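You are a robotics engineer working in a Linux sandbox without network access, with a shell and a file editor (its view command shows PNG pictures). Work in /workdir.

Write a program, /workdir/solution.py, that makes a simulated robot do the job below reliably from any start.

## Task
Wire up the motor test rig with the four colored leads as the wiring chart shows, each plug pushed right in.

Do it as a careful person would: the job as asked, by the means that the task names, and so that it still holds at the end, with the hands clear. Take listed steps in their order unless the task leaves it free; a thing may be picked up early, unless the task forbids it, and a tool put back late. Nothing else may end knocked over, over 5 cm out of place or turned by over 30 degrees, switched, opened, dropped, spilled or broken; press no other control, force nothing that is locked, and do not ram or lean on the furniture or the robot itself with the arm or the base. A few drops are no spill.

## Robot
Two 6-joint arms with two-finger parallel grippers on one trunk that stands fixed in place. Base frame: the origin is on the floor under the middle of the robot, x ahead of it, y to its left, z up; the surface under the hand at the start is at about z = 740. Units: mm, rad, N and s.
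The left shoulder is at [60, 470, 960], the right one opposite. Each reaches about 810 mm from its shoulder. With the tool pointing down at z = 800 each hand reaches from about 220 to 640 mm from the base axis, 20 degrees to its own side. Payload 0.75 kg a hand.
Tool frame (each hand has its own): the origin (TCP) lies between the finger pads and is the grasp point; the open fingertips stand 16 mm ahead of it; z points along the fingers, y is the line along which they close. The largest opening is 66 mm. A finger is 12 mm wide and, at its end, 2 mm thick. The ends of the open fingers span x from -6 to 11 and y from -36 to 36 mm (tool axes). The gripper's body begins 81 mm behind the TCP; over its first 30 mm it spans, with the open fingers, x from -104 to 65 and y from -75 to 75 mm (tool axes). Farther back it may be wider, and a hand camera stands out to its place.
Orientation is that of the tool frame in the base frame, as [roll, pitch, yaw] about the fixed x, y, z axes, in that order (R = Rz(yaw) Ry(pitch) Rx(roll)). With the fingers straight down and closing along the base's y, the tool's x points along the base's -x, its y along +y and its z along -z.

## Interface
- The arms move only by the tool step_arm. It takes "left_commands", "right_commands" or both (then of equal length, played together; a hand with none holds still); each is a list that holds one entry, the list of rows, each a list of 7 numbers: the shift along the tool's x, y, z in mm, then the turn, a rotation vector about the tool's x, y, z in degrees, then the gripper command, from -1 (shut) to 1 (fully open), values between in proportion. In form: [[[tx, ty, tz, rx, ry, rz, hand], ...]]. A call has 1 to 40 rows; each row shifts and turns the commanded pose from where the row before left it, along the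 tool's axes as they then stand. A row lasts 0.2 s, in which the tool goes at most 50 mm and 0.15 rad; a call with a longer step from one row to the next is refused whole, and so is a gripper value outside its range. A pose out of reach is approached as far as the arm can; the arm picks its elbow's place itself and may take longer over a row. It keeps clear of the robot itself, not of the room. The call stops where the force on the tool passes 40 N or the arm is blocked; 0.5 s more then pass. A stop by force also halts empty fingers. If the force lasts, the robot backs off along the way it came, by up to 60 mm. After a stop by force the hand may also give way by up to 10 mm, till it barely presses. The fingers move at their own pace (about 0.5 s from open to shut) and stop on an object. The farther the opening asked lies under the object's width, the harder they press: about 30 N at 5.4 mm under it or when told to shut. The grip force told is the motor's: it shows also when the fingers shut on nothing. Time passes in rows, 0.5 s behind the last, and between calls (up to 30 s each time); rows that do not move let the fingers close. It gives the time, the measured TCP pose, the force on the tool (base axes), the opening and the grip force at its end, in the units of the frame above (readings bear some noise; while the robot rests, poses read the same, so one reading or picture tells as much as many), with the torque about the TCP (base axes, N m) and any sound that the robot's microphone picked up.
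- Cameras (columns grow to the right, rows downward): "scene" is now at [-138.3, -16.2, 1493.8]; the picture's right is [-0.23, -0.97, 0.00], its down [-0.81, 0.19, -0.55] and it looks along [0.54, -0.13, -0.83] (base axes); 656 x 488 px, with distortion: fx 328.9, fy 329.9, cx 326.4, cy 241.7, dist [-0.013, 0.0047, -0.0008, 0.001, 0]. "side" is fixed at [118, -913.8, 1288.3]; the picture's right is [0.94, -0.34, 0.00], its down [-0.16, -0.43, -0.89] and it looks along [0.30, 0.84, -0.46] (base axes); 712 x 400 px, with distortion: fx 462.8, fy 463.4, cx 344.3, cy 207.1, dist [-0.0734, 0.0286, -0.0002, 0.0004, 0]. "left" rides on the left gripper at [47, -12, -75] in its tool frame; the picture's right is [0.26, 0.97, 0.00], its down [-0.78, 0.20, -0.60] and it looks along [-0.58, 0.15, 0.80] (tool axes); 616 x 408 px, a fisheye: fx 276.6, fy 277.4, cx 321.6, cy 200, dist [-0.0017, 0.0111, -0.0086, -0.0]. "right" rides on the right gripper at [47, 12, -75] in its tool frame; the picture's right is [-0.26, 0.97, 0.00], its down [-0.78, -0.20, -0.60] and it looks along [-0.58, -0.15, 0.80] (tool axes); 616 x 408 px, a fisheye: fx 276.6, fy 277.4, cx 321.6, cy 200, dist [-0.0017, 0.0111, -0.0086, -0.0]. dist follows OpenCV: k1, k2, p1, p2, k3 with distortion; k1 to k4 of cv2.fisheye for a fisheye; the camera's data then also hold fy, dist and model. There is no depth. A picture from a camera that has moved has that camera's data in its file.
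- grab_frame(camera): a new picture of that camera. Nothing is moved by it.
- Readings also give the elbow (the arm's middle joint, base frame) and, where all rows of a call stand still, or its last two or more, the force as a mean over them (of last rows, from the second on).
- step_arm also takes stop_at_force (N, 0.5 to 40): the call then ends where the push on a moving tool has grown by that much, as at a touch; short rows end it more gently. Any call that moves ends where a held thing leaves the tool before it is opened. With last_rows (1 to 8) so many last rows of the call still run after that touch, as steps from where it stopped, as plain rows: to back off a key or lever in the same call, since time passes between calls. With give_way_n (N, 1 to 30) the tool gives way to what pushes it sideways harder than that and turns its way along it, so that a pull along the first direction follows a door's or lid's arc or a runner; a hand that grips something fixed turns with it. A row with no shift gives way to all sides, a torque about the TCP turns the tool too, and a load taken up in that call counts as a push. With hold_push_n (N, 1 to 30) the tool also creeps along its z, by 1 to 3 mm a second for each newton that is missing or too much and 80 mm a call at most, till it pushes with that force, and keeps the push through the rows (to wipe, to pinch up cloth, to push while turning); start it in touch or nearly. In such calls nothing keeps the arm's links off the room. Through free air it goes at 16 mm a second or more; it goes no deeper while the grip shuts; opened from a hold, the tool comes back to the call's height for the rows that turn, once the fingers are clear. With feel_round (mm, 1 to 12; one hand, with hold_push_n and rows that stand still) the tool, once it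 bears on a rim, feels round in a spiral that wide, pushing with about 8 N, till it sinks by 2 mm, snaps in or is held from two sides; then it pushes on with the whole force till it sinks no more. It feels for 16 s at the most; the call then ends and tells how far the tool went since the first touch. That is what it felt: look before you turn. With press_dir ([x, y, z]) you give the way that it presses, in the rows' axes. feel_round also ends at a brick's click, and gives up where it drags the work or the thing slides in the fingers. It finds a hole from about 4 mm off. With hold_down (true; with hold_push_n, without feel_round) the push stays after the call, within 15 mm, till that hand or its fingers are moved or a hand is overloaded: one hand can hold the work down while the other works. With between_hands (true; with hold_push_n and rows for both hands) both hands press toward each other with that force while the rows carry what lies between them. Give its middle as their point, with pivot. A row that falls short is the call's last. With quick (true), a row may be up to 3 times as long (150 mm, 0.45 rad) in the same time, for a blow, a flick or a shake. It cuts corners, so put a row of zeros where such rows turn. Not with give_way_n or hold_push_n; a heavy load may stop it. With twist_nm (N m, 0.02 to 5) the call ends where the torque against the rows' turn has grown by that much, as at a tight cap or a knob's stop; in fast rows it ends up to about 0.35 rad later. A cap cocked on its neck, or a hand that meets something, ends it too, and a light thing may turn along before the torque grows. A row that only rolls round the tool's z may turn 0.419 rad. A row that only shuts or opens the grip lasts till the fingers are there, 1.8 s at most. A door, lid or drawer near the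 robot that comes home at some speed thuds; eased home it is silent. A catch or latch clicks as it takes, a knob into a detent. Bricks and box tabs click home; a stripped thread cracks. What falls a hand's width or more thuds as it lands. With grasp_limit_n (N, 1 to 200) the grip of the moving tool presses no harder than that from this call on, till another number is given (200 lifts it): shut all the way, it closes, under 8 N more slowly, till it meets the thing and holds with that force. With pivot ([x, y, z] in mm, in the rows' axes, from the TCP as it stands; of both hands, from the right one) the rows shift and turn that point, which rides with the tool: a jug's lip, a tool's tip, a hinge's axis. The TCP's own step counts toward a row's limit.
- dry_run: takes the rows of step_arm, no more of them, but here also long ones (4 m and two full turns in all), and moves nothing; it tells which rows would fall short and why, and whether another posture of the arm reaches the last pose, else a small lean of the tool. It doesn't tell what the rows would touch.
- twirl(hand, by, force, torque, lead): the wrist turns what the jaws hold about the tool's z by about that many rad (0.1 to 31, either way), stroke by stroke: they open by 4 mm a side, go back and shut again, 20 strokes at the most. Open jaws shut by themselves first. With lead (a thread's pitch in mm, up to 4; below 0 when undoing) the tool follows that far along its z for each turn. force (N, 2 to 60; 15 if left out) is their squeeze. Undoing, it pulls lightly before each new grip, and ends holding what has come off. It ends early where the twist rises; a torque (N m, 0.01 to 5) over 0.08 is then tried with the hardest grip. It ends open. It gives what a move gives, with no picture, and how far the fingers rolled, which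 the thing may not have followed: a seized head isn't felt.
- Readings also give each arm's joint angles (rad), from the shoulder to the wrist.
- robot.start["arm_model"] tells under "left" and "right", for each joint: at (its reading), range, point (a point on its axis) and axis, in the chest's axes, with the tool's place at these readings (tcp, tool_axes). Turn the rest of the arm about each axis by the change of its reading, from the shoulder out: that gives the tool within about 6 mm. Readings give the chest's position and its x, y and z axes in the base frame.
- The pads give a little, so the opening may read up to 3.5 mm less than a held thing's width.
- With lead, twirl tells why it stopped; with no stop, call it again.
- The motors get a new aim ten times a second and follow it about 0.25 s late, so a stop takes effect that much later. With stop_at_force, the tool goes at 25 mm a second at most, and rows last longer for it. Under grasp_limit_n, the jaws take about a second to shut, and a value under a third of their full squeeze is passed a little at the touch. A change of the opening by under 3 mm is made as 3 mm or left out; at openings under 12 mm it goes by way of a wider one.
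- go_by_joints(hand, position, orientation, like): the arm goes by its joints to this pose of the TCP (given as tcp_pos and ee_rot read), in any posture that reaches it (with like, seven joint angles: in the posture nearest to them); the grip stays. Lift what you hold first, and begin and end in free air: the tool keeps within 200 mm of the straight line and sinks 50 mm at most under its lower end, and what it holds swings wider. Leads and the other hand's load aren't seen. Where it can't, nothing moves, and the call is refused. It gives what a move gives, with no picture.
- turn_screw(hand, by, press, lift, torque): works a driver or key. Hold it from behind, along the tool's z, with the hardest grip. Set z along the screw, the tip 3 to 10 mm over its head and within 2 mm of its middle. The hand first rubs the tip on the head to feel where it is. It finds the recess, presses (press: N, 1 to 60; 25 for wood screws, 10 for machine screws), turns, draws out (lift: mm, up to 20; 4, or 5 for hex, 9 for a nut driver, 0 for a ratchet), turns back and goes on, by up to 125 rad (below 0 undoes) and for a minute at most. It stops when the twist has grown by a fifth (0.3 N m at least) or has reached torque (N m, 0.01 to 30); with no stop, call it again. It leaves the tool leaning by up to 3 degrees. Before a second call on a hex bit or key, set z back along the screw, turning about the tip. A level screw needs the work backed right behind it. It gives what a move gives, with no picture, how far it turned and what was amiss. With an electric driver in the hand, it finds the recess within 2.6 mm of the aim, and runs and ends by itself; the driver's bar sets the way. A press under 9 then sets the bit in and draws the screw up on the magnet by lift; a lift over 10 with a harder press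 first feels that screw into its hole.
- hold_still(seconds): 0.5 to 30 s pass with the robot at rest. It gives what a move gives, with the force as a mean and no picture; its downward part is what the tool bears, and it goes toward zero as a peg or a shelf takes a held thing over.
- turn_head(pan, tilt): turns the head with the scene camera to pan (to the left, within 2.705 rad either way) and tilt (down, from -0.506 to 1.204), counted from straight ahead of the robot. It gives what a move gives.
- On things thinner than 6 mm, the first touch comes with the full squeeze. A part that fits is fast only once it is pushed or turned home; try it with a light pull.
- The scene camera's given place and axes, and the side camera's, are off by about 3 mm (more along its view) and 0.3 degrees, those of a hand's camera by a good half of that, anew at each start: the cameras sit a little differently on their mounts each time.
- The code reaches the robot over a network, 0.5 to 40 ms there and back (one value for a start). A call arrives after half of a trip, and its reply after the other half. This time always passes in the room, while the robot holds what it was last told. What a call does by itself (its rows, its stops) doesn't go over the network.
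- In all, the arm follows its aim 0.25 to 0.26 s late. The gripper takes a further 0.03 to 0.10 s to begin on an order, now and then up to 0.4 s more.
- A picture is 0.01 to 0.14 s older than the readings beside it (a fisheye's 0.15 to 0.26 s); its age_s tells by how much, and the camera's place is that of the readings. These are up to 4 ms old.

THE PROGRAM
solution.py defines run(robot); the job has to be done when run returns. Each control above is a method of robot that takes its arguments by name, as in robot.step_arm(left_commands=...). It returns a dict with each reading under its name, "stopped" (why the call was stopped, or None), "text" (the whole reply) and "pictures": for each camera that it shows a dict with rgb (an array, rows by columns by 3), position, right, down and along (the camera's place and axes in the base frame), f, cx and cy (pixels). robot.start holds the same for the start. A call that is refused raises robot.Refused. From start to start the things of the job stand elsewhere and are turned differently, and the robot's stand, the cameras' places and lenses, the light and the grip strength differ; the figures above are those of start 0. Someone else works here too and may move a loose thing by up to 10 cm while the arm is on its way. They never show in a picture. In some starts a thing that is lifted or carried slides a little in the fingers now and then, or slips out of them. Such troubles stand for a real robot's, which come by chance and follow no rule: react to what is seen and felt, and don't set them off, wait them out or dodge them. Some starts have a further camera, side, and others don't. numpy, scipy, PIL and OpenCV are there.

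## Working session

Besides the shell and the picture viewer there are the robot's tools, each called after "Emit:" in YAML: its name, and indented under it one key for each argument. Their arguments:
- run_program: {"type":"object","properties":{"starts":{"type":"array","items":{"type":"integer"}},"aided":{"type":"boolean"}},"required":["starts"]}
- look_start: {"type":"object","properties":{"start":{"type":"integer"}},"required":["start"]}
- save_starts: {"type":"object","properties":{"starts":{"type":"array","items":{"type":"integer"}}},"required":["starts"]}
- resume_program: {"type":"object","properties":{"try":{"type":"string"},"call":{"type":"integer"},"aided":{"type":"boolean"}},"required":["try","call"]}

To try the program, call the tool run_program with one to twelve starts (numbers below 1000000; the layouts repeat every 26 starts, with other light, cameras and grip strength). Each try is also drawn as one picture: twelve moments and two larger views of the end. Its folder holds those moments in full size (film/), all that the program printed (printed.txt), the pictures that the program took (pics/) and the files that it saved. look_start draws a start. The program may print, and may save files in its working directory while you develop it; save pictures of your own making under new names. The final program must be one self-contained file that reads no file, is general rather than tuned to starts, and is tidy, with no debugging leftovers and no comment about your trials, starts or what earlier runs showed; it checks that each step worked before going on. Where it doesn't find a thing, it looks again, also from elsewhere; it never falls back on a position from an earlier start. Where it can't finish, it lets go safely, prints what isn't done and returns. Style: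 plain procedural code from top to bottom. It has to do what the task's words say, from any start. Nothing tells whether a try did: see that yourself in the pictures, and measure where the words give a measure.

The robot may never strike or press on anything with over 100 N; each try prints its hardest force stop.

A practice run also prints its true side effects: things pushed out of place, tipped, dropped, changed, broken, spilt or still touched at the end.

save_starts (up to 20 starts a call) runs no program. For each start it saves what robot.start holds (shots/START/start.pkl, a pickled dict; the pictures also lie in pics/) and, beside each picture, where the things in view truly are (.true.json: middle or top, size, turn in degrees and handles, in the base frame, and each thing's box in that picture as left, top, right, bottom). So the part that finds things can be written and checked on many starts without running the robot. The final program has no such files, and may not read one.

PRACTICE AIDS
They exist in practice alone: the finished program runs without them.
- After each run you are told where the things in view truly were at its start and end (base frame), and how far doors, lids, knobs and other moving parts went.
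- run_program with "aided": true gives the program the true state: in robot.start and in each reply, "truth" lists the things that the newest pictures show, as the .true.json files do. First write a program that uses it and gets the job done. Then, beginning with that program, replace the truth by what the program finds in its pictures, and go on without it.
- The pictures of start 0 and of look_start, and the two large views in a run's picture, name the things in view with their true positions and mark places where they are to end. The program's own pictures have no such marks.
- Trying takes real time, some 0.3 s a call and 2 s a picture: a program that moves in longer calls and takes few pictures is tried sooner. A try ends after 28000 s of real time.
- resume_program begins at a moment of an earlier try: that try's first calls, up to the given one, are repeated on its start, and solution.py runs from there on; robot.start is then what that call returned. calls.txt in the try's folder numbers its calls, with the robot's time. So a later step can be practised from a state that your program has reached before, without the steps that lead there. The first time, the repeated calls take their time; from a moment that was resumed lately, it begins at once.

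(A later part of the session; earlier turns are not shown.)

Emit:
run_program:
  starts: [209,226,212,220,208,227,231,232,233,223,214,215]
  aided: true

```text
start 209: the program ran to its end; ended at 979 s after 697 calls; force stops 0; side effects: none; picture: runs/048_start209/film.png
truly, at the start (base frame, mm): red lead middle [283.0, -22.0, 743.0]; red plug middle [373.0, 52.0, 745.0], turned -73.0 degrees; red plug middle [399.0, -34.0, 745.0], turned -73.0 degrees; black lead middle [298.0, -318.0, 743.0]; black plug middle [406.0, -272.0, 745.0], turned -89.0 degrees; black plug middle [406.0, -362.0, 745.0], turned -89.0 degrees; yellow lead middle [287.0, 221.0, 743.0]; yellow plug middle [404.0, 234.0, 745.0], turned -106.0 degrees; yellow plug middle [379.0, 148.0, 745.0], turned -106.0 degrees; blue lead middle [262.0, -165.0, 743.0]; blue plug middle [379.0, -151.0, 745.0], turned -106.0 degrees; blue plug middle [354.0, -238.0, 745.0], turned -106.0 degrees; bench supply middle [519.0, 104.0, 796.0], turned -91.0 degrees; speed controller middle [534.0, -88.0, 789.0], turned -93.0 degrees; motor stand middle [555.0, -300.0, 806.0], turned -93.0 degrees
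truly, at the end (base frame, mm): red lead middle [349.0, 35.0, 762.0]; red plug middle [447.0, 84.0, 780.0], turned -91.0 degrees; red plug middle [463.0, -15.0, 780.0], turned -91.0 degrees; black lead middle [369.0, 35.0, 760.0]; black plug middle [462.0, -58.0, 780.0], turned 89.0 degrees; black plug middle [448.0, 128.0, 780.0], turned -91.0 degrees; yellow lead middle [378.0, -224.0, 764.0]; yellow plug middle [460.0, -115.0, 780.0], turned 100.0 degrees; yellow plug middle [479.0, -315.0, 780.0], turned -94.0 degrees; blue lead middle [367.0, -217.0, 760.0]; blue plug middle [460.0, -159.0, 780.0], turned -91.0 degrees; blue plug middle [482.0, -271.0, 780.0], turned -94.0 degrees; rover controller middle [289.0, 403.0, 749.0], turned -98.0 degrees; gear motor middle [288.0, 498.0, 751.0], turned -175.0 degrees; distance sensor middle [418.0, 375.0, 763.0], turned -90.0 degrees; lithium cell middle [424.0, 432.0, 755.0], turned -90.0 degrees
All eight plugs are home.

start 226: the program ran to its end; ended at 1235 s after 911 calls; force stops 0; side effects: none; picture: runs/048_start226/film.png
truly, at the start (base frame, mm): red lead middle [272.0, 150.0, 744.0]; red plug middle [385.0, 167.0, 745.0], turned -102.0 degrees; red plug middle [372.0, 95.0, 745.0], turned -99.0 degrees; black lead middle [308.0, -201.0, 743.0]; black plug middle [408.0, -139.0, 745.0], turned -81.0 degrees; black plug middle [422.0, -228.0, 745.0], turned -81.0 degrees; yellow lead middle [313.0, 167.0, 743.0]; yellow plug middle [413.0, 229.0, 745.0], turned -82.0 degrees; yellow plug middle [427.0, 140.0, 745.0], turned -81.0 degrees; blue lead middle [307.0, -7.0, 743.0]; blue plug middle [424.0, 7.0, 745.0], turned -106.0 degrees; blue plug middle [399.0, -80.0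, 745.0], turned -106.0 degrees; motor stand middle [554.0, -155.0, 806.0], turned -94.0 degrees; speed controller middle [559.0, 54.0, 789.0], turned -83.0 degrees; bench supply middle [557.0, 284.0, 796.0], turned -56.0 degrees; distance sensor middle [418.0, 525.0, 763.0], turned -90.0 degrees
truly, at the end (base frame, mm): red lead middle [397.0, 155.0, 763.0]; red plug middle [513.0, 224.0, 780.0], turned -55.0 degrees; red plug middle [483.0, 125.0, 780.0], turned -86.0 degrees; black lead middle [390.0, 154.0, 760.0]; black plug middle [487.0, 260.0, 780.0], turned -55.0 degrees; black plug middle [487.0, 81.0, 780.0], turned -86.0 degrees; yellow lead middle [388.0, -73.0, 763.0]; yellow plug middle [490.0, 25.0, 780.0], turned -85.0 degrees; yellow plug middle [477.0, -176.0, 780.0], turned -92.0 degrees; blue lead middle [383.0, -68.0, 758.0]; blue plug middle [493.0, -19.0, 780.0], turned -86.0 degrees; blue plug middle [479.0, -133.0, 780.0], turned -92.0 degrees; distance sensor middle [418.0, 525.0, 763.0], turned -90.0 degrees; rover controller middle [289.0, 553.0, 749.0], turned -98.0 degrees; motor pinion middle [434.0, -588.0, 781.0], turned to 0.0 degrees (shut 0.0, open 360.0); lithium cell middle [424.0, 582.0, 755.0], turned -90.0 degrees
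truly, parts that move: motor pinion turns from 0 (shut) to 360 (open) degrees: 0 at the start, 0 to 0 on the way, 0 at the end
All eight plugs are home.

start 212: the program ran to its end; ended at 990 s after 727 calls; force stops 0; side effects: none; picture: runs/048_start212/film.png
truly, at the start (base frame, mm): red lead middle [292.0, 38.0, 743.0]; red plug middle [408.0, 57.0, 745.0], turned -104.0 degrees; red plug middle [387.0, -31.0, 745.0], turned -104.0 degrees; black lead middle [300.0, -411.0, 743.0]; black plug middle [377.0, -323.0, 745.0], turned -64.0 degrees; black plug middle [417.0, -404.0, 745.0], turned -64.0 degrees; yellow lead middle [247.0, 101.0, 744.0]; yellow plug middle [323.0, 189.0, 745.0], turned -63.0 degrees; yellow plug middle [364.0, 110.0, 746.0], turned -65.0 degrees; blue lead middle [325.0, -231.0, 743.0]; blue plug middle [403.0, -144.0, 745.0], turned -65.0 degrees; blue plug middle [442.0, -225.0, 745.0], turned -64.0 degrees; bench supply middle [550.0, 105.0, 796.0], turned -97.0 degrees; speed controller middle [560.0, -88.0, 789.0], turned -88.0 degrees; motor stand middle [568.0, -290.0, 806.0], turned -100.0 degrees; distance sensor middle [418.0, 375.0, 763.0], turned -90.0 degrees
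truly, at the end (base frame, mm): red lead middle [378.0, 45.0, 760.0]; red plug middle [479.0, 99.0, 780.0], turned -100.0 degrees; red plug middle [484.0, -16.0, 780.0], turned -89.0 degrees; black lead middle [393.0, 49.0, 766.0]; black plug middle [487.0, 142.0, 780.0], turned -100.0 degrees; black plug middle [485.0, -60.0, 780.0], turned -89.0 degrees; yellow lead middle [387.0, -203.0, 765.0]; yellow plug middle [488.0, -298.0, 780.0], turned 80.0 degrees; yellow plug middle [485.0, -116.0, 780.0], turned 91.0 degrees; blue lead middle [386.0, -204.0, 761.0]; blue plug middle [487.0, -160.0, 780.0], turned -89.0 degrees; blue plug middle [496.0, -255.0, 780.0], turned -100.0 degrees; rover controller middle [289.0, 403.0, 749.0], turned -98.0 degrees; gear motor middle [288.0, 498.0, 751.0], turned -175.0 degrees; distance sensor middle [418.0, 375.0, 763.0], turned -90.0 degrees; lithium cell middle [424.0, 432.0, 755.0], turned -90.0 degrees
All eight plugs are home.

start 220: the program ran to its end; ended at 1277 s after 961 calls; force stops 0; side effects: none; picture: runs/048_start220/film.png
truly, at the start (base frame, mm): red lead middle [332.0, -51.0, 744.0]; red plug middle [439.0, 7.0, 745.0], turned -81.0 degrees; red plug middle [441.0, -88.0, 745.0], turned -85.0 degrees; black lead middle [343.0, -387.0, 743.0]; black plug middle [435.0, -314.0, 745.0], turned -74.0 degrees; black plug middle [460.0, -400.0, 745.0], turned -74.0 degrees; yellow lead middle [337.0, 186.0, 743.0]; yellow plug middle [451.0, 160.0, 745.0], turned -125.0 degrees; yellow plug middle [399.0, 87.0, 745.0], turned -125.0 degrees; blue lead middle [309.0, -129.0, 744.0]; blue plug middle [426.0, -131.0, 746.0], turned -112.0 degrees; blue plug middle [389.0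, -215.0, 745.0], turned -116.0 degrees; bench supply middle [577.0, 114.0, 796.0], turned -85.0 degrees; speed controller middle [599.0, -98.0, 789.0], turned -90.0 degrees; motor stand middle [613.0, -320.0, 806.0], turned -99.0 degrees; distance sensor middle [468.0, 375.0, 763.0], turned -90.0 degrees
truly, at the end (base frame, mm): red lead middle [414.0, 21.0, 759.0]; red plug middle [508.0, 87.0, 780.0], turned -85.0 degrees; red plug middle [524.0, -38.0, 780.0], turned -85.0 degrees; black lead middle [430.0, 25.0, 764.0]; black plug middle [504.0, 131.0, 780.0], turned -85.0 degrees; black plug middle [528.0, -82.0, 780.0], turned 122.0 degrees; yellow lead middle [436.0, -239.0, 768.0]; yellow plug middle [534.0, -330.0, 780.0], turned 81.0 degrees; yellow plug middle [532.0, -138.0, 780.0], turned 63.0 degrees; blue lead middle [433.0, -236.0, 760.0]; blue plug middle [536.0, -182.0, 780.0], turned -86.0 degrees; blue plug middle [539.0, -286.0, 780.0], turned -99.0 degrees; rover controller middle [339.0, 403.0, 749.0], turned -98.0 degrees; gear motor middle [338.0, 498.0, 751.0], turned -175.0 degrees; distance sensor middle [468.0, 375.0, 763.0], turned -90.0 degrees; lithium cell middle [474.0, 432.0, 755.0], turned -90.0 degrees
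All eight plugs are home.

start 208: the program ran to its end; ended at 1730 s after 1190 calls; force stops 1, the hardest at 40 N; side effects: none; picture: runs/048_start208/film.png
truly, at the start (base frame, mm): red lead middle [295.0, -43.0, 744.0]; red plug middle [400.0, 11.0, 745.0], turned -85.0 degrees; red plug middle [407.0, -79.0, 745.0], turned -85.0 degrees; black lead middle [343.0, -412.0, 743.0]; black plug middle [441.0, -349.0, 745.0], turned -80.0 degrees; black plug middle [458.0, -437.0, 745.0], turned -80.0 degrees; yellow lead middle [312.0, 26.0, 743.0]; yellow plug middle [426.0, 53.0, 745.0], turned -99.0 degrees; yellow plug middle [412.0, -36.0, 745.0], turned -99.0 degrees; blue lead middle [359.0, -179.0, 743.0]; blue plug middle [459.0, -117.0, 745.0], turned -81.0 degrees; blue plug middle [473.0, -206.0, 745.0], turned -81.0 degrees; motor stand middle [630.0, -294.0, 806.0], turned -84.0 degrees; red thumb nut middle [484.0, -708.0, 837.0], turned -90.0 degrees; bench supply middle [590.0, 99.0, 796.0], turned -89.0 degrees; speed controller middle [584.0, -95.0, 789.0], turned -90.0 degrees
truly, at the end (base frame, mm): red lead middle [401.0, 19.0, 760.0]; red plug middle [520.0, 79.0, 780.0], turned -90.0 degrees; red plug middle [486.0, -50.0, 780.0], turned -84.0 degrees; black lead middle [433.0, 2.0, 770.0]; black plug middle [484.0, -95.0, 780.0], turned -76.0 degrees; black plug middle [520.0, 123.0, 780.0], turned -90.0 degrees; yellow lead middle [436.0, -265.0, 765.0]; yellow plug middle [497.0, -149.0, 780.0], turned 97.0 degrees; yellow plug middle [555.0, -325.0, 780.0], turned -84.0 degrees; blue lead middle [425.0, -261.0, 760.0]; blue plug middle [501.0, -193.0, 780.0], turned -84.0 degrees; blue plug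 middle [551.0, -281.0, 780.0], turned -84.0 degrees; rover controller middle [339.0, 403.0, 749.0], turned -98.0 degrees; gear motor middle [338.0, 498.0, 751.0], turned -175.0 degrees; distance sensor middle [468.0, 375.0, 763.0], turned -90.0 degrees; lithium cell middle [474.0, 432.0, 755.0], turned -90.0 degrees
Not done: controller IN-

start 227: the program ran to its end; ended at 1204 s after 890 calls; force stops 0; side effects: none; picture: runs/048_start227/film.png
truly, at the start (base frame, mm): red lead middle [341.0, 180.0, 743.0]; red plug middle [446.0, 232.0, 745.0], turned -86.0 degrees; red plug middle [452.0, 143.0, 745.0], turned -86.0 degrees; black lead middle [264.0, -73.0, 743.0]; black plug middle [350.0, 6.0, 745.0], turned -69.0 degrees; black plug middle [381.0, -77.0, 746.0], turned -71.0 degrees; yellow lead middle [360.0, 333.0, 743.0]; yellow plug middle [475.0, 359.0, 745.0], turned -100.0 degrees; yellow plug middle [459.0, 270.0, 745.0], turned -100.0 degrees; blue lead middle [374.0, -116.0, 743.0]; blue plug middle [429.0, -12.0, 745.0], turned -51.0 degrees; blue plug middle [486.0, -82.0, 745.0], turned -51.0 degrees; motor stand middle [614.0, -114.0, 806.0], turned -94.0 degrees; speed controller middle [599.0, 102.0, 789.0], turned -90.0 degrees; bench supply middle [611.0, 304.0, 796.0], turned -100.0 degrees
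truly, at the end (base frame, mm): red lead middle [429.0, 241.0, 759.0]; red plug middle [536.0, 295.0, 780.0], turned -100.0 degrees; red plug middle [525.0, 171.0, 780.0], turned -88.0 degrees; black lead middle [448.0, 245.0, 766.0]; black plug middle [545.0, 338.0, 780.0], turned -100.0 degrees; black plug middle [527.0, 127.0, 780.0], turned -92.0 degrees; yellow lead middle [443.0, -44.0, 766.0]; yellow plug middle [529.0, 71.0, 780.0], turned -87.0 degrees; yellow plug middle [542.0, -144.0, 780.0], turned -89.0 degrees; blue lead middle [435.0, -50.0, 761.0]; blue plug middle [531.0, 27.0, 780.0], turned -88.0 degrees; blue plug middle [540.0, -100.0, 780.0], turned -89.0 degrees; red thumb nut middle [484.0, -508.0, 837.0], turned -90.0 degrees; motor pinion middle [484.0, -538.0, 781.0], turned to 0.0 degrees (shut 0.0, open 360.0); rover controller middle [339.0, 603.0, 749.0], turned -98.0 degrees; bridge bar middle [484.0, -610.0, 826.0], turned -90.0 degrees
truly, parts that move: motor pinion turns from 0 (shut) to 360 (open) degrees: 0 at the start, 0 to 0 on the way, 0 at the end
All eight plugs are home.

start 231: the program ran to its end; ended at 1102 s after 781 calls; force stops 0; side effects: none; picture: runs/048_start231/film.png
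truly, at the start (base frame, mm): red lead middle [305.0, 143.0, 743.0]; red plug middle [417.0, 177.0, 745.0], turned -96.0 degrees; red plug middle [408.0, 88.0, 745.0], turned -96.0 degrees; black lead middle [330.0, -233.0, 743.0]; black plug middle [419.0, -157.0, 745.0], turned -72.0 degrees; black plug middle [447.0, -242.0, 745.0], turned -72.0 degrees; yellow lead middle [392.0, 392.0, 743.0]; yellow plug middle [509.0, 403.0, 745.0], turned -107.0 degrees; yellow plug middle [482.0, 317.0, 745.0], turned -107.0 degrees; blue lead middle [359.0, -12.0, 743.0]; blue plug middle [476.0, -3.0, 745.0], turned -108.0 degrees; blue plug middle [448.0, -88.0, 745.0], turned -108.0 degrees; speed controller middle [587.0, 50.0, 789.0], turned -90.0 degrees; motor stand middle [625.0, -148.0, 806.0], turned -96.0 degrees; bench supply middle [619.0, 244.0, 796.0], turned -94.0 degrees
truly, at the end (base frame, mm): red lead middle [431.0, 195.0, 761.0]; red plug middle [546.0, 228.0, 780.0], turned -94.0 degrees; red plug middle [526.0, 137.0, 780.0], turned -97.0 degrees; black lead middle [438.0, 195.0, 766.0]; black plug middle [521.0, 94.0, 780.0], turned 83.0 degrees; black plug middle [551.0, 272.0, 780.0], turned 86.0 degrees; yellow lead middle [438.0, -68.0, 766.0]; yellow plug middle [515.0, 38.0, 780.0], turned -96.0 degrees; yellow plug middle [545.0, -163.0, 780.0], turned -95.0 degrees; blue lead middle [427.0, -66.0, 760.0]; blue plug middle [509.0, -6.0, 780.0], turned -97.0 degrees; blue plug middle [550.0, -119.0, 780.0], turned -95.0 degrees; rover controller middle [339.0, 553.0, 749.0], turned -98.0 degrees; distance sensor middle [468.0, 525.0, 763.0], turned -90.0 degrees; gear motor middle [338.0, 648.0, 751.0], turned -175.0 degrees; lithium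 cell middle [474.0, 582.0, 755.0], turned -90.0 degrees
truly, parts that move: motor pinion turns from 0 (shut) to 360 (open) degrees: 0 at the start, 0 to 0 on the way, 0 at the end
All eight plugs are home.

start 232: the program ran to its end; ended at 1029 s after 759 calls; force stops 0; side effects: none; picture: runs/048_start232/film.png
truly, at the start (base frame, mm): red lead middle [343.0, 164.0, 743.0]; red plug middle [460.0, 166.0, 745.0], turned -112.0 degrees; red plug middle [427.0, 83.0, 745.0], turned -112.0 degrees; black lead middle [282.0, -188.0, 743.0]; black plug middle [374.0, -115.0, 745.0], turned -74.0 degrees; black plug middle [398.0, -202.0, 745.0], turned -74.0 degrees; yellow lead middle [249.0, 268.0, 742.0]; yellow plug middle [354.0, 319.0, 745.0], turned -87.0 degrees; yellow plug middle [359.0, 229.0, 745.0], turned -87.0 degrees; blue lead middle [294.0, -9.0, 743.0]; blue plug middle [404.0, 33.0, 745.0], turned -92.0 degrees; blue plug middle [401.0, -57.0, 745.0], turned -92.0 degrees; bench supply middle [582.0, 240.0, 796.0], turned -85.0 degrees; speed controller middle [599.0, 52.0, 789.0], turned -90.0 degrees; distance sensor middle [468.0, 525.0, 763.0], turned -90.0 degrees; motor stand middle [608.0, -134.0, 806.0], turned -86.0 degrees
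truly, at the end (base frame, mm): red lead middle [412.0, 164.0, 762.0]; red plug middle [513.0, 212.0, 780.0], turned -85.0 degrees; red plug middle [523.0, 125.0, 780.0], turned -90.0 degrees; black lead middle [417.0, 175.0, 769.0]; black plug middle [524.0, 81.0, 780.0], turned 89.0 degrees; black plug middle [510.0, 256.0, 780.0], turned 126.0 degrees; yellow lead middle [432.0, -78.0, 766.0]; yellow plug middle [523.0, 25.0, 780.0], turned -90.0 degrees; yellow plug middle [535.0, -164.0, 780.0], turned -85.0 degrees; blue lead middle [422.0, -75.0, 760.0]; blue plug middle [523.0, -19.0, 780.0], turned -90.0 degrees; blue plug middle [530.0, -121.0, 780.0], turned -85.0 degrees; rover controller middle [339.0, 553.0, 749.0], turned -98.0 degrees; distance sensor middle [468.0, 525.0, 763.0], turned -90.0 degrees; gear motor middle [338.0, 648.0, 751.0], turned -175.0 degrees; lithium cell middle [474.0, 582.0, 755.0], turned -90.0 degrees
truly, parts that move: motor pinion turns from 0 (shut) to 360 (open) degrees: 0 at the start, 0 to 0 on the way, 0 at the end
All eight plugs are home.

start 233: the program ran to its end; ended at 917 s after 679 calls; force stops 0; side effects: none; picture: runs/048_start233/film.png
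truly, at the start (base frame, mm): red lead middle [297.0, 74.0, 743.0]; red plug middle [383.0, 155.0, 745.0], turned -69.0 degrees; red plug middle [415.0, 71.0, 745.0], turned -69.0 degrees; black lead middle [305.0, -197.0, 743.0]; black plug middle [422.0, -204.0, 745.0], turned -116.0 degrees; black plug middle [383.0, -285.0, 745.0], turned -116.0 degrees; yellow lead middle [270.0, 231.0, 743.0]; yellow plug middle [371.0, 290.0, 745.0], turned -82.0 degrees; yellow plug middle [383.0, 201.0, 745.0], turned -82.0 degrees; blue lead middle [264.0, -79.0, 743.0]; blue plug middle [351.0, 0.0, 745.0], turned -71.0 degrees; blue plug middle [381.0, -85.0, 745.0], turned -71.0 degrees; bench supply middle [544.0, 206.0, 796.0], turned -74.0 degrees; motor stand middle [536.0, -211.0, 806.0], turned -92.0 degrees; speed controller middle [556.0, -10.0, 789.0], turned -85.0 degrees; distance sensor middle [418.0, 475.0, 763.0], turned -90.0 degrees
truly, at the end (base frame, mm): red lead middle [373.0, 96.0, 761.0]; red plug middle [479.0, 168.0, 780.0], turned -75.0 degrees; red plug middle [474.0, 56.0, 780.0], turned -86.0 degrees; black lead middle [377.0, 103.0, 765.0]; black plug middle [478.0, 13.0, 780.0], turned 94.0 degrees; black plug middle [469.0, 211.0, 780.0], turned 105.0 degrees; yellow lead middle [371.0, -129.0, 776.0]; yellow plug middle [458.0, -232.0, 780.0], turned 7.0 degrees; yellow plug middle [482.0, -43.0, 780.0], turned 94.0 degrees; blue lead middle [367.0, -134.0, 761.0]; blue plug middle [485.0, -87.0, 780.0], turned -86.0 degrees; blue plug middle [460.0, -188.0, 780.0], turned -91.0 degrees; rover controller middle [289.0, 503.0, 749.0], turned -98.0 degrees; distance sensor middle [418.0, 475.0, 763.0], turned -90.0 degrees; lithium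 cell middle [424.0, 532.0, 755.0], turned -90.0 degrees; gear motor middle [288.0, 598.0, 751.0], turned -175.0 degrees
truly, parts that move: motor pinion turns from 0 (shut) to 360 (open) degrees: 0 at the start, 0 to 0 on the way, 0 at the end
All eight plugs are home.

start 223: the program ran to its end; ended at 920 s after 678 calls; force stops 0; side effects: none; picture: runs/048_start223/film.png
truly, at the start (base frame, mm): red lead middle [284.0, 59.0, 743.0]; red plug middle [390.0, 108.0, 745.0], turned -88.0 degrees; red plug middle [394.0, 18.0, 745.0], turned -88.0 degrees; black lead middle [299.0, -341.0, 743.0]; black plug middle [372.0, -249.0, 745.0], turned -61.0 degrees; black plug middle [415.0, -328.0, 745.0], turned -61.0 degrees; yellow lead middle [339.0, 348.0, 743.0]; yellow plug middle [456.0, 352.0, 745.0], turned -111.0 degrees; yellow plug middle [425.0, 268.0, 745.0], turned -111.0 degrees; blue lead middle [311.0, -82.0, 743.0]; blue plug middle [413.0, -25.0, 745.0], turned -84.0 degrees; blue plug middle [423.0, -114.0, 745.0], turned -84.0 degrees; bench supply middle [570.0, 208.0, 796.0], turned -94.0 degrees; speed controller middle [580.0, -9.0, 789.0], turned -99.0 degrees; motor stand middle [578.0, -207.0, 806.0], turned -92.0 degrees; distance sensor middle [418.0, 475.0, 763.0], turned -90.0 degrees
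truly, at the end (base frame, mm): red lead middle [401.0, 135.0, 760.0]; red plug middle [496.0, 192.0, 780.0], turned -94.0 degrees; red plug middle [515.0, 74.0, 780.0], turned -99.0 degrees; black lead middle [412.0, 147.0, 766.0]; black plug middle [500.0, 235.0, 780.0], turned -94.0 degrees; black plug middle [508.0, 30.0, 780.0], turned -97.0 degrees; yellow lead middle [412.0, -132.0, 765.0]; yellow plug middle [500.0, -25.0, 780.0], turned -32.0 degrees; yellow plug middle [502.0, -231.0, 780.0], turned -90.0 degrees; blue lead middle [395.0, -127.0, 759.0]; blue plug middle [493.0, -69.0, 780.0], turned -99.0 degrees; blue plug middle [503.0, -187.0, 780.0], turned -90.0 degrees; rover controller middle [289.0, 503.0, 749.0], turned -98.0 degrees; distance sensor middle [418.0, 475.0, 763.0], turned -90.0 degrees; red thumb nut middle [434.0, -608.0, 837.0], turned -90.0 degrees; lithium cell middle [424.0, 532.0, 755.0], turned -90.0 degrees
truly, parts that move: motor pinion turns from 0 (shut) to 360 (open) degrees: 0 at the start, 0 to 0 on the way, 0 at the end
All eight plugs are home.

start 214: the program ran to its end; ended at 1129 s after 823 calls; force stops 0; side effects: none; picture: runs/048_start214/film.png
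truly, at the start (base frame, mm): red lead middle [347.0, -87.0, 744.0]; red plug middle [448.0, -34.0, 745.0], turned -85.0 degrees; red plug middle [461.0, -123.0, 745.0], turned -87.0 degrees; black lead middle [348.0, -281.0, 743.0]; black plug middle [455.0, -231.0, 745.0], turned -87.0 degrees; black plug middle [459.0, -321.0, 745.0], turned -87.0 degrees; yellow lead middle [316.0, 99.0, 743.0]; yellow plug middle [423.0, 145.0, 745.0], turned -89.0 degrees; yellow plug middle [425.0, 55.0, 745.0], turned -89.0 degrees; blue lead middle [338.0, -133.0, 743.0]; blue plug middle [444.0, -85.0, 745.0], turned -87.0 degrees; blue plug middle [448.0, -174.0, 745.0], turned -88.0 degrees; bench supply middle [618.0, 136.0, 796.0], turned -88.0 degrees; speed controller middle [597.0, -64.0, 789.0], turned -101.0 degrees; motor stand middle [591.0, -274.0, 806.0], turned -111.0 degrees; distance sensor middle [468.0, 425.0, 763.0], turned -90.0 degrees
truly, at the end (base frame, mm): red lead middle [437.0, 64.0, 760.0]; red plug middle [548.0, 115.0, 780.0], turned -89.0 degrees; red plug middle [537.0, 9.0, 780.0], turned -96.0 degrees; black lead middle [443.0, 66.0, 765.0]; black plug middle [533.0, -35.0, 780.0], turned 84.0 degrees; black plug middle [548.0, 159.0, 780.0], turned 91.0 degrees; yellow lead middle [421.0, -159.0, 769.0]; yellow plug middle [515.0, -263.0, 780.0], turned -71.0 degrees; yellow plug middle [527.0, -90.0, 780.0], turned 84.0 degrees; blue lead middle [425.0, -162.0, 761.0]; blue plug middle [523.0, -134.0, 780.0], turned -96.0 degrees; blue plug middle [532.0, -222.0, 780.0], turned -113.0 degrees; rover controller middle [339.0, 453.0, 749.0], turned -98.0 degrees; gear motor middle [338.0, 548.0, 751.0], turned -175.0 degrees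; distance sensor middle [468.0, 425.0, 763.0], turned -90.0 degrees; lithium cell middle [474.0, 482.0, 755.0], turned -90.0 degrees
truly, parts that move: motor pinion turns from 0 (shut) to 360 (open) degrees: 0 at the start, 0 to 0 on the way, 0 at the end
All eight plugs are home.

start 215: the program ran to its end; ended at 963 s after 710 calls; force stops 0; side effects: none; picture: runs/048_start215/film.png
truly, at the start (base frame, mm): red lead middle [325.0, -36.0, 743.0]; red plug middle [409.0, 46.0, 745.0], turned -68.0 degrees; red plug middle [442.0, -38.0, 745.0], turned -68.0 degrees; black lead middle [360.0, -257.0, 744.0]; black plug middle [474.0, -284.0, 745.0], turned -125.0 degrees; black plug middle [422.0, -357.0, 745.0], turned -126.0 degrees; yellow lead middle [361.0, 251.0, 743.0]; yellow plug middle [478.0, 267.0, 745.0], turned -105.0 degrees; yellow plug middle [454.0, 180.0, 745.0], turned -105.0 degrees; blue lead middle [367.0, -181.0, 743.0]; blue plug middle [479.0, -144.0, 745.0], turned -94.0 degrees; blue plug middle [470.0, -232.0, 746.0], turned -95.0 degrees; bench supply middle [597.0, 157.0, 796.0], turned -89.0 degrees; speed controller middle [606.0, -52.0, 789.0], turned -98.0 degrees; motor stand middle [614.0, -275.0, 806.0], turned -123.0 degrees; distance sensor middle [468.0, 425.0, 763.0], turned -90.0 degrees
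truly, at the end (base frame, mm): red lead middle [429.0, 86.0, 763.0]; red plug middle [525.0, 137.0, 780.0], turned -90.0 degrees; red plug middle [541.0, 23.0, 780.0], turned -95.0 degrees; black lead middle [441.0, 68.0, 768.0]; black plug middle [526.0, 181.0, 780.0], turned -90.0 degrees; black plug middle [536.0, -21.0, 780.0], turned -95.0 degrees; yellow lead middle [437.0, -153.0, 761.0]; yellow plug middle [531.0, -76.0, 780.0], turned -95.0 degrees; yellow plug middle [537.0, -252.0, 780.0], turned -123.0 degrees; blue lead middle [446.0, -142.0, 759.0]; blue plug middle [527.0, -120.0, 780.0], turned -95.0 degrees; blue plug middle [561.0, -215.0, 780.0], turned -123.0 degrees; rover controller middle [339.0, 453.0, 749.0], turned -98.0 degrees; gear motor middle [338.0, 548.0, 751.0], turned -175.0 degrees; distance sensor middle [468.0, 425.0, 763.0], turned -90.0 degrees; lithium cell middle [474.0, 482.0, 755.0], turned -90.0 degrees
truly, parts that move: motor pinion turns from 0 (shut) to 360 (open) degrees: 0 at the start, 0 to 0 on the way, 0 at the end
All eight plugs are home.
```

```bash
cd /workdir && grep -n "^==\|RESULT\|!\|askew\| box " runs/048_start208/dbg.txt | grep -v "^[0-9]*:   box" | cut -c1-200
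```

```text
3: box supply [537.3  97.7 740. ] 1 1.0
4: box controller [525. -95. 740.] 0 0.99
5: box motor [ 569.3 -300.3  740. ] 7 0.93
7:== blue 6 [(array([ 478., -206.]), 10, 1.12), (array([ 464., -118.]), 10, 1.05)]
24:   ! right 88 ['heard: snap']
28:RESULT in M1
29:== blue 97 [(array([ 470., -122.]), 40, 1.06)]
53:   ! right 192 ['heard: snap']
57:RESULT in OUT B
58:== red 208 [(array([410., -80.]), 0, 1.02), (array([404.,  10.]), 0, 1.02)]
65:RESULT relay
67:== red 252 [(array([354., -94.]), -40, 1.08), (array([402.,  10.]), -20, 1.04)]
88:   ! left 328 ['heard: snap']
92:RESULT in +
93:== red 338 [(array([362., -94.]), -70, 1.04)]
117:   ! left 437 ['heard: snap']
121:RESULT in IN+
122:== yellow 454 [(array([414., -36.]), -10, 1.06), (array([428.,  54.]), 0, 1.01)]
140:   ! right 523 ['heard: snap']
144:RESULT in M2
145:== yellow 533 [(array([ 334., -160.]), 120, 1.05)]
164:   ! right 615 ['heard: snap']
168:RESULT in OUT A
169:== black 630 [(array([ 460., -436.]), 10, 1.22), (array([ 442., -348.]), 10, 1.21)]
176:RESULT relay
178:== black 677 [(array([ 366., -278.]), -80, 1.24), (array([310.,  80.]), 90, 0.99)]
202:   ! left 765 ['heard: snap']
206:RESULT in -
207:== black 775 [(array([ 308., -104.]), -120, 1.11)]
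214:RESULT relay
216:== black 821 [(array([376., -84.]), -50, 1.04)]
243:RESULT not in True
245: box controller [536.5 -96.7 740. ] -1 0.91
246:== black 943 [(array([498., -64.]), 10, 1.03)]
261:RESULT not in True
263:== black 1017 [(array([488., -64.]), 10, 1.1)]
294:RESULT not in True
295:   ! right 1131 ['stopped in row 2 (right hand): the force on the tool passed its limit at 40 N (the readings are from after the stop); the commanded pose is now the measured one']
296: box controller [ 513.1 -102.   740. ] -2 0.9
297:== black 1139 [(array([556., 480.]), -140, 0.68)]
304:RESULT tug False
305:== black 1176 [(array([556., 388.]), -150, 0.68)]
310:RESULT tug False
311:== black 1191 [(array([556., 388.]), -150, 0.68)]
320:RESULT no approach
321:== black 1236 [(array([556., 480.]), -140, 0.68)]
330:RESULT no approach
331:== black 1279 [(array([556., 480.]), -140, 0.68)]
340:RESULT no approach
341:== black 1312 [(array([556., 480.]), -140, 0.69)]
348:RESULT tug False
349:== black 1346 [(array([556., 480.]), -140, 0.68)]
359:RESULT not taken
360:== black 1386 [(array([558., 480.]), -140, 0.71)]
369:RESULT no approach
370:== black 1424 [(array([558., 480.]), -140, 0.7)]
375:RESULT tug False
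376:== black 1440 [(array([556., 480.]), -140, 0.69)]
383:RESULT tug False
384:== black 1470 [(array([558., 480.]), -140, 0.69)]
391:RESULT tug False
392:== black 1502 [(array([558., 480.]), -140, 0.69)]
398:RESULT not taken
399:== black 1530 [(array([558., 480.]), -140, 0.69)]
408:RESULT no approach
409:== black 1562 [(array([558., 480.]), -140, 0.69)]
416:RESULT tug False
417: box controller [ 512.2 -116.5  740. ] 4 0.89
418:== black 1596 [(array([558., 480.]), -140, 0.7)]
425:RESULT tug False
426: box controller [ 511.1 -120.5  740. ] 6 0.88
427:== black 1632 [(array([558., 480.]), -140, 0.7)]
434:RESULT tug False
435:== black 1664 [(array([558., 480.]), -140, 0.7)]
444:RESULT no approach
445:== black 1695 [(array([558., 480.]), -140, 0.69)]
454:RESULT no approach
```

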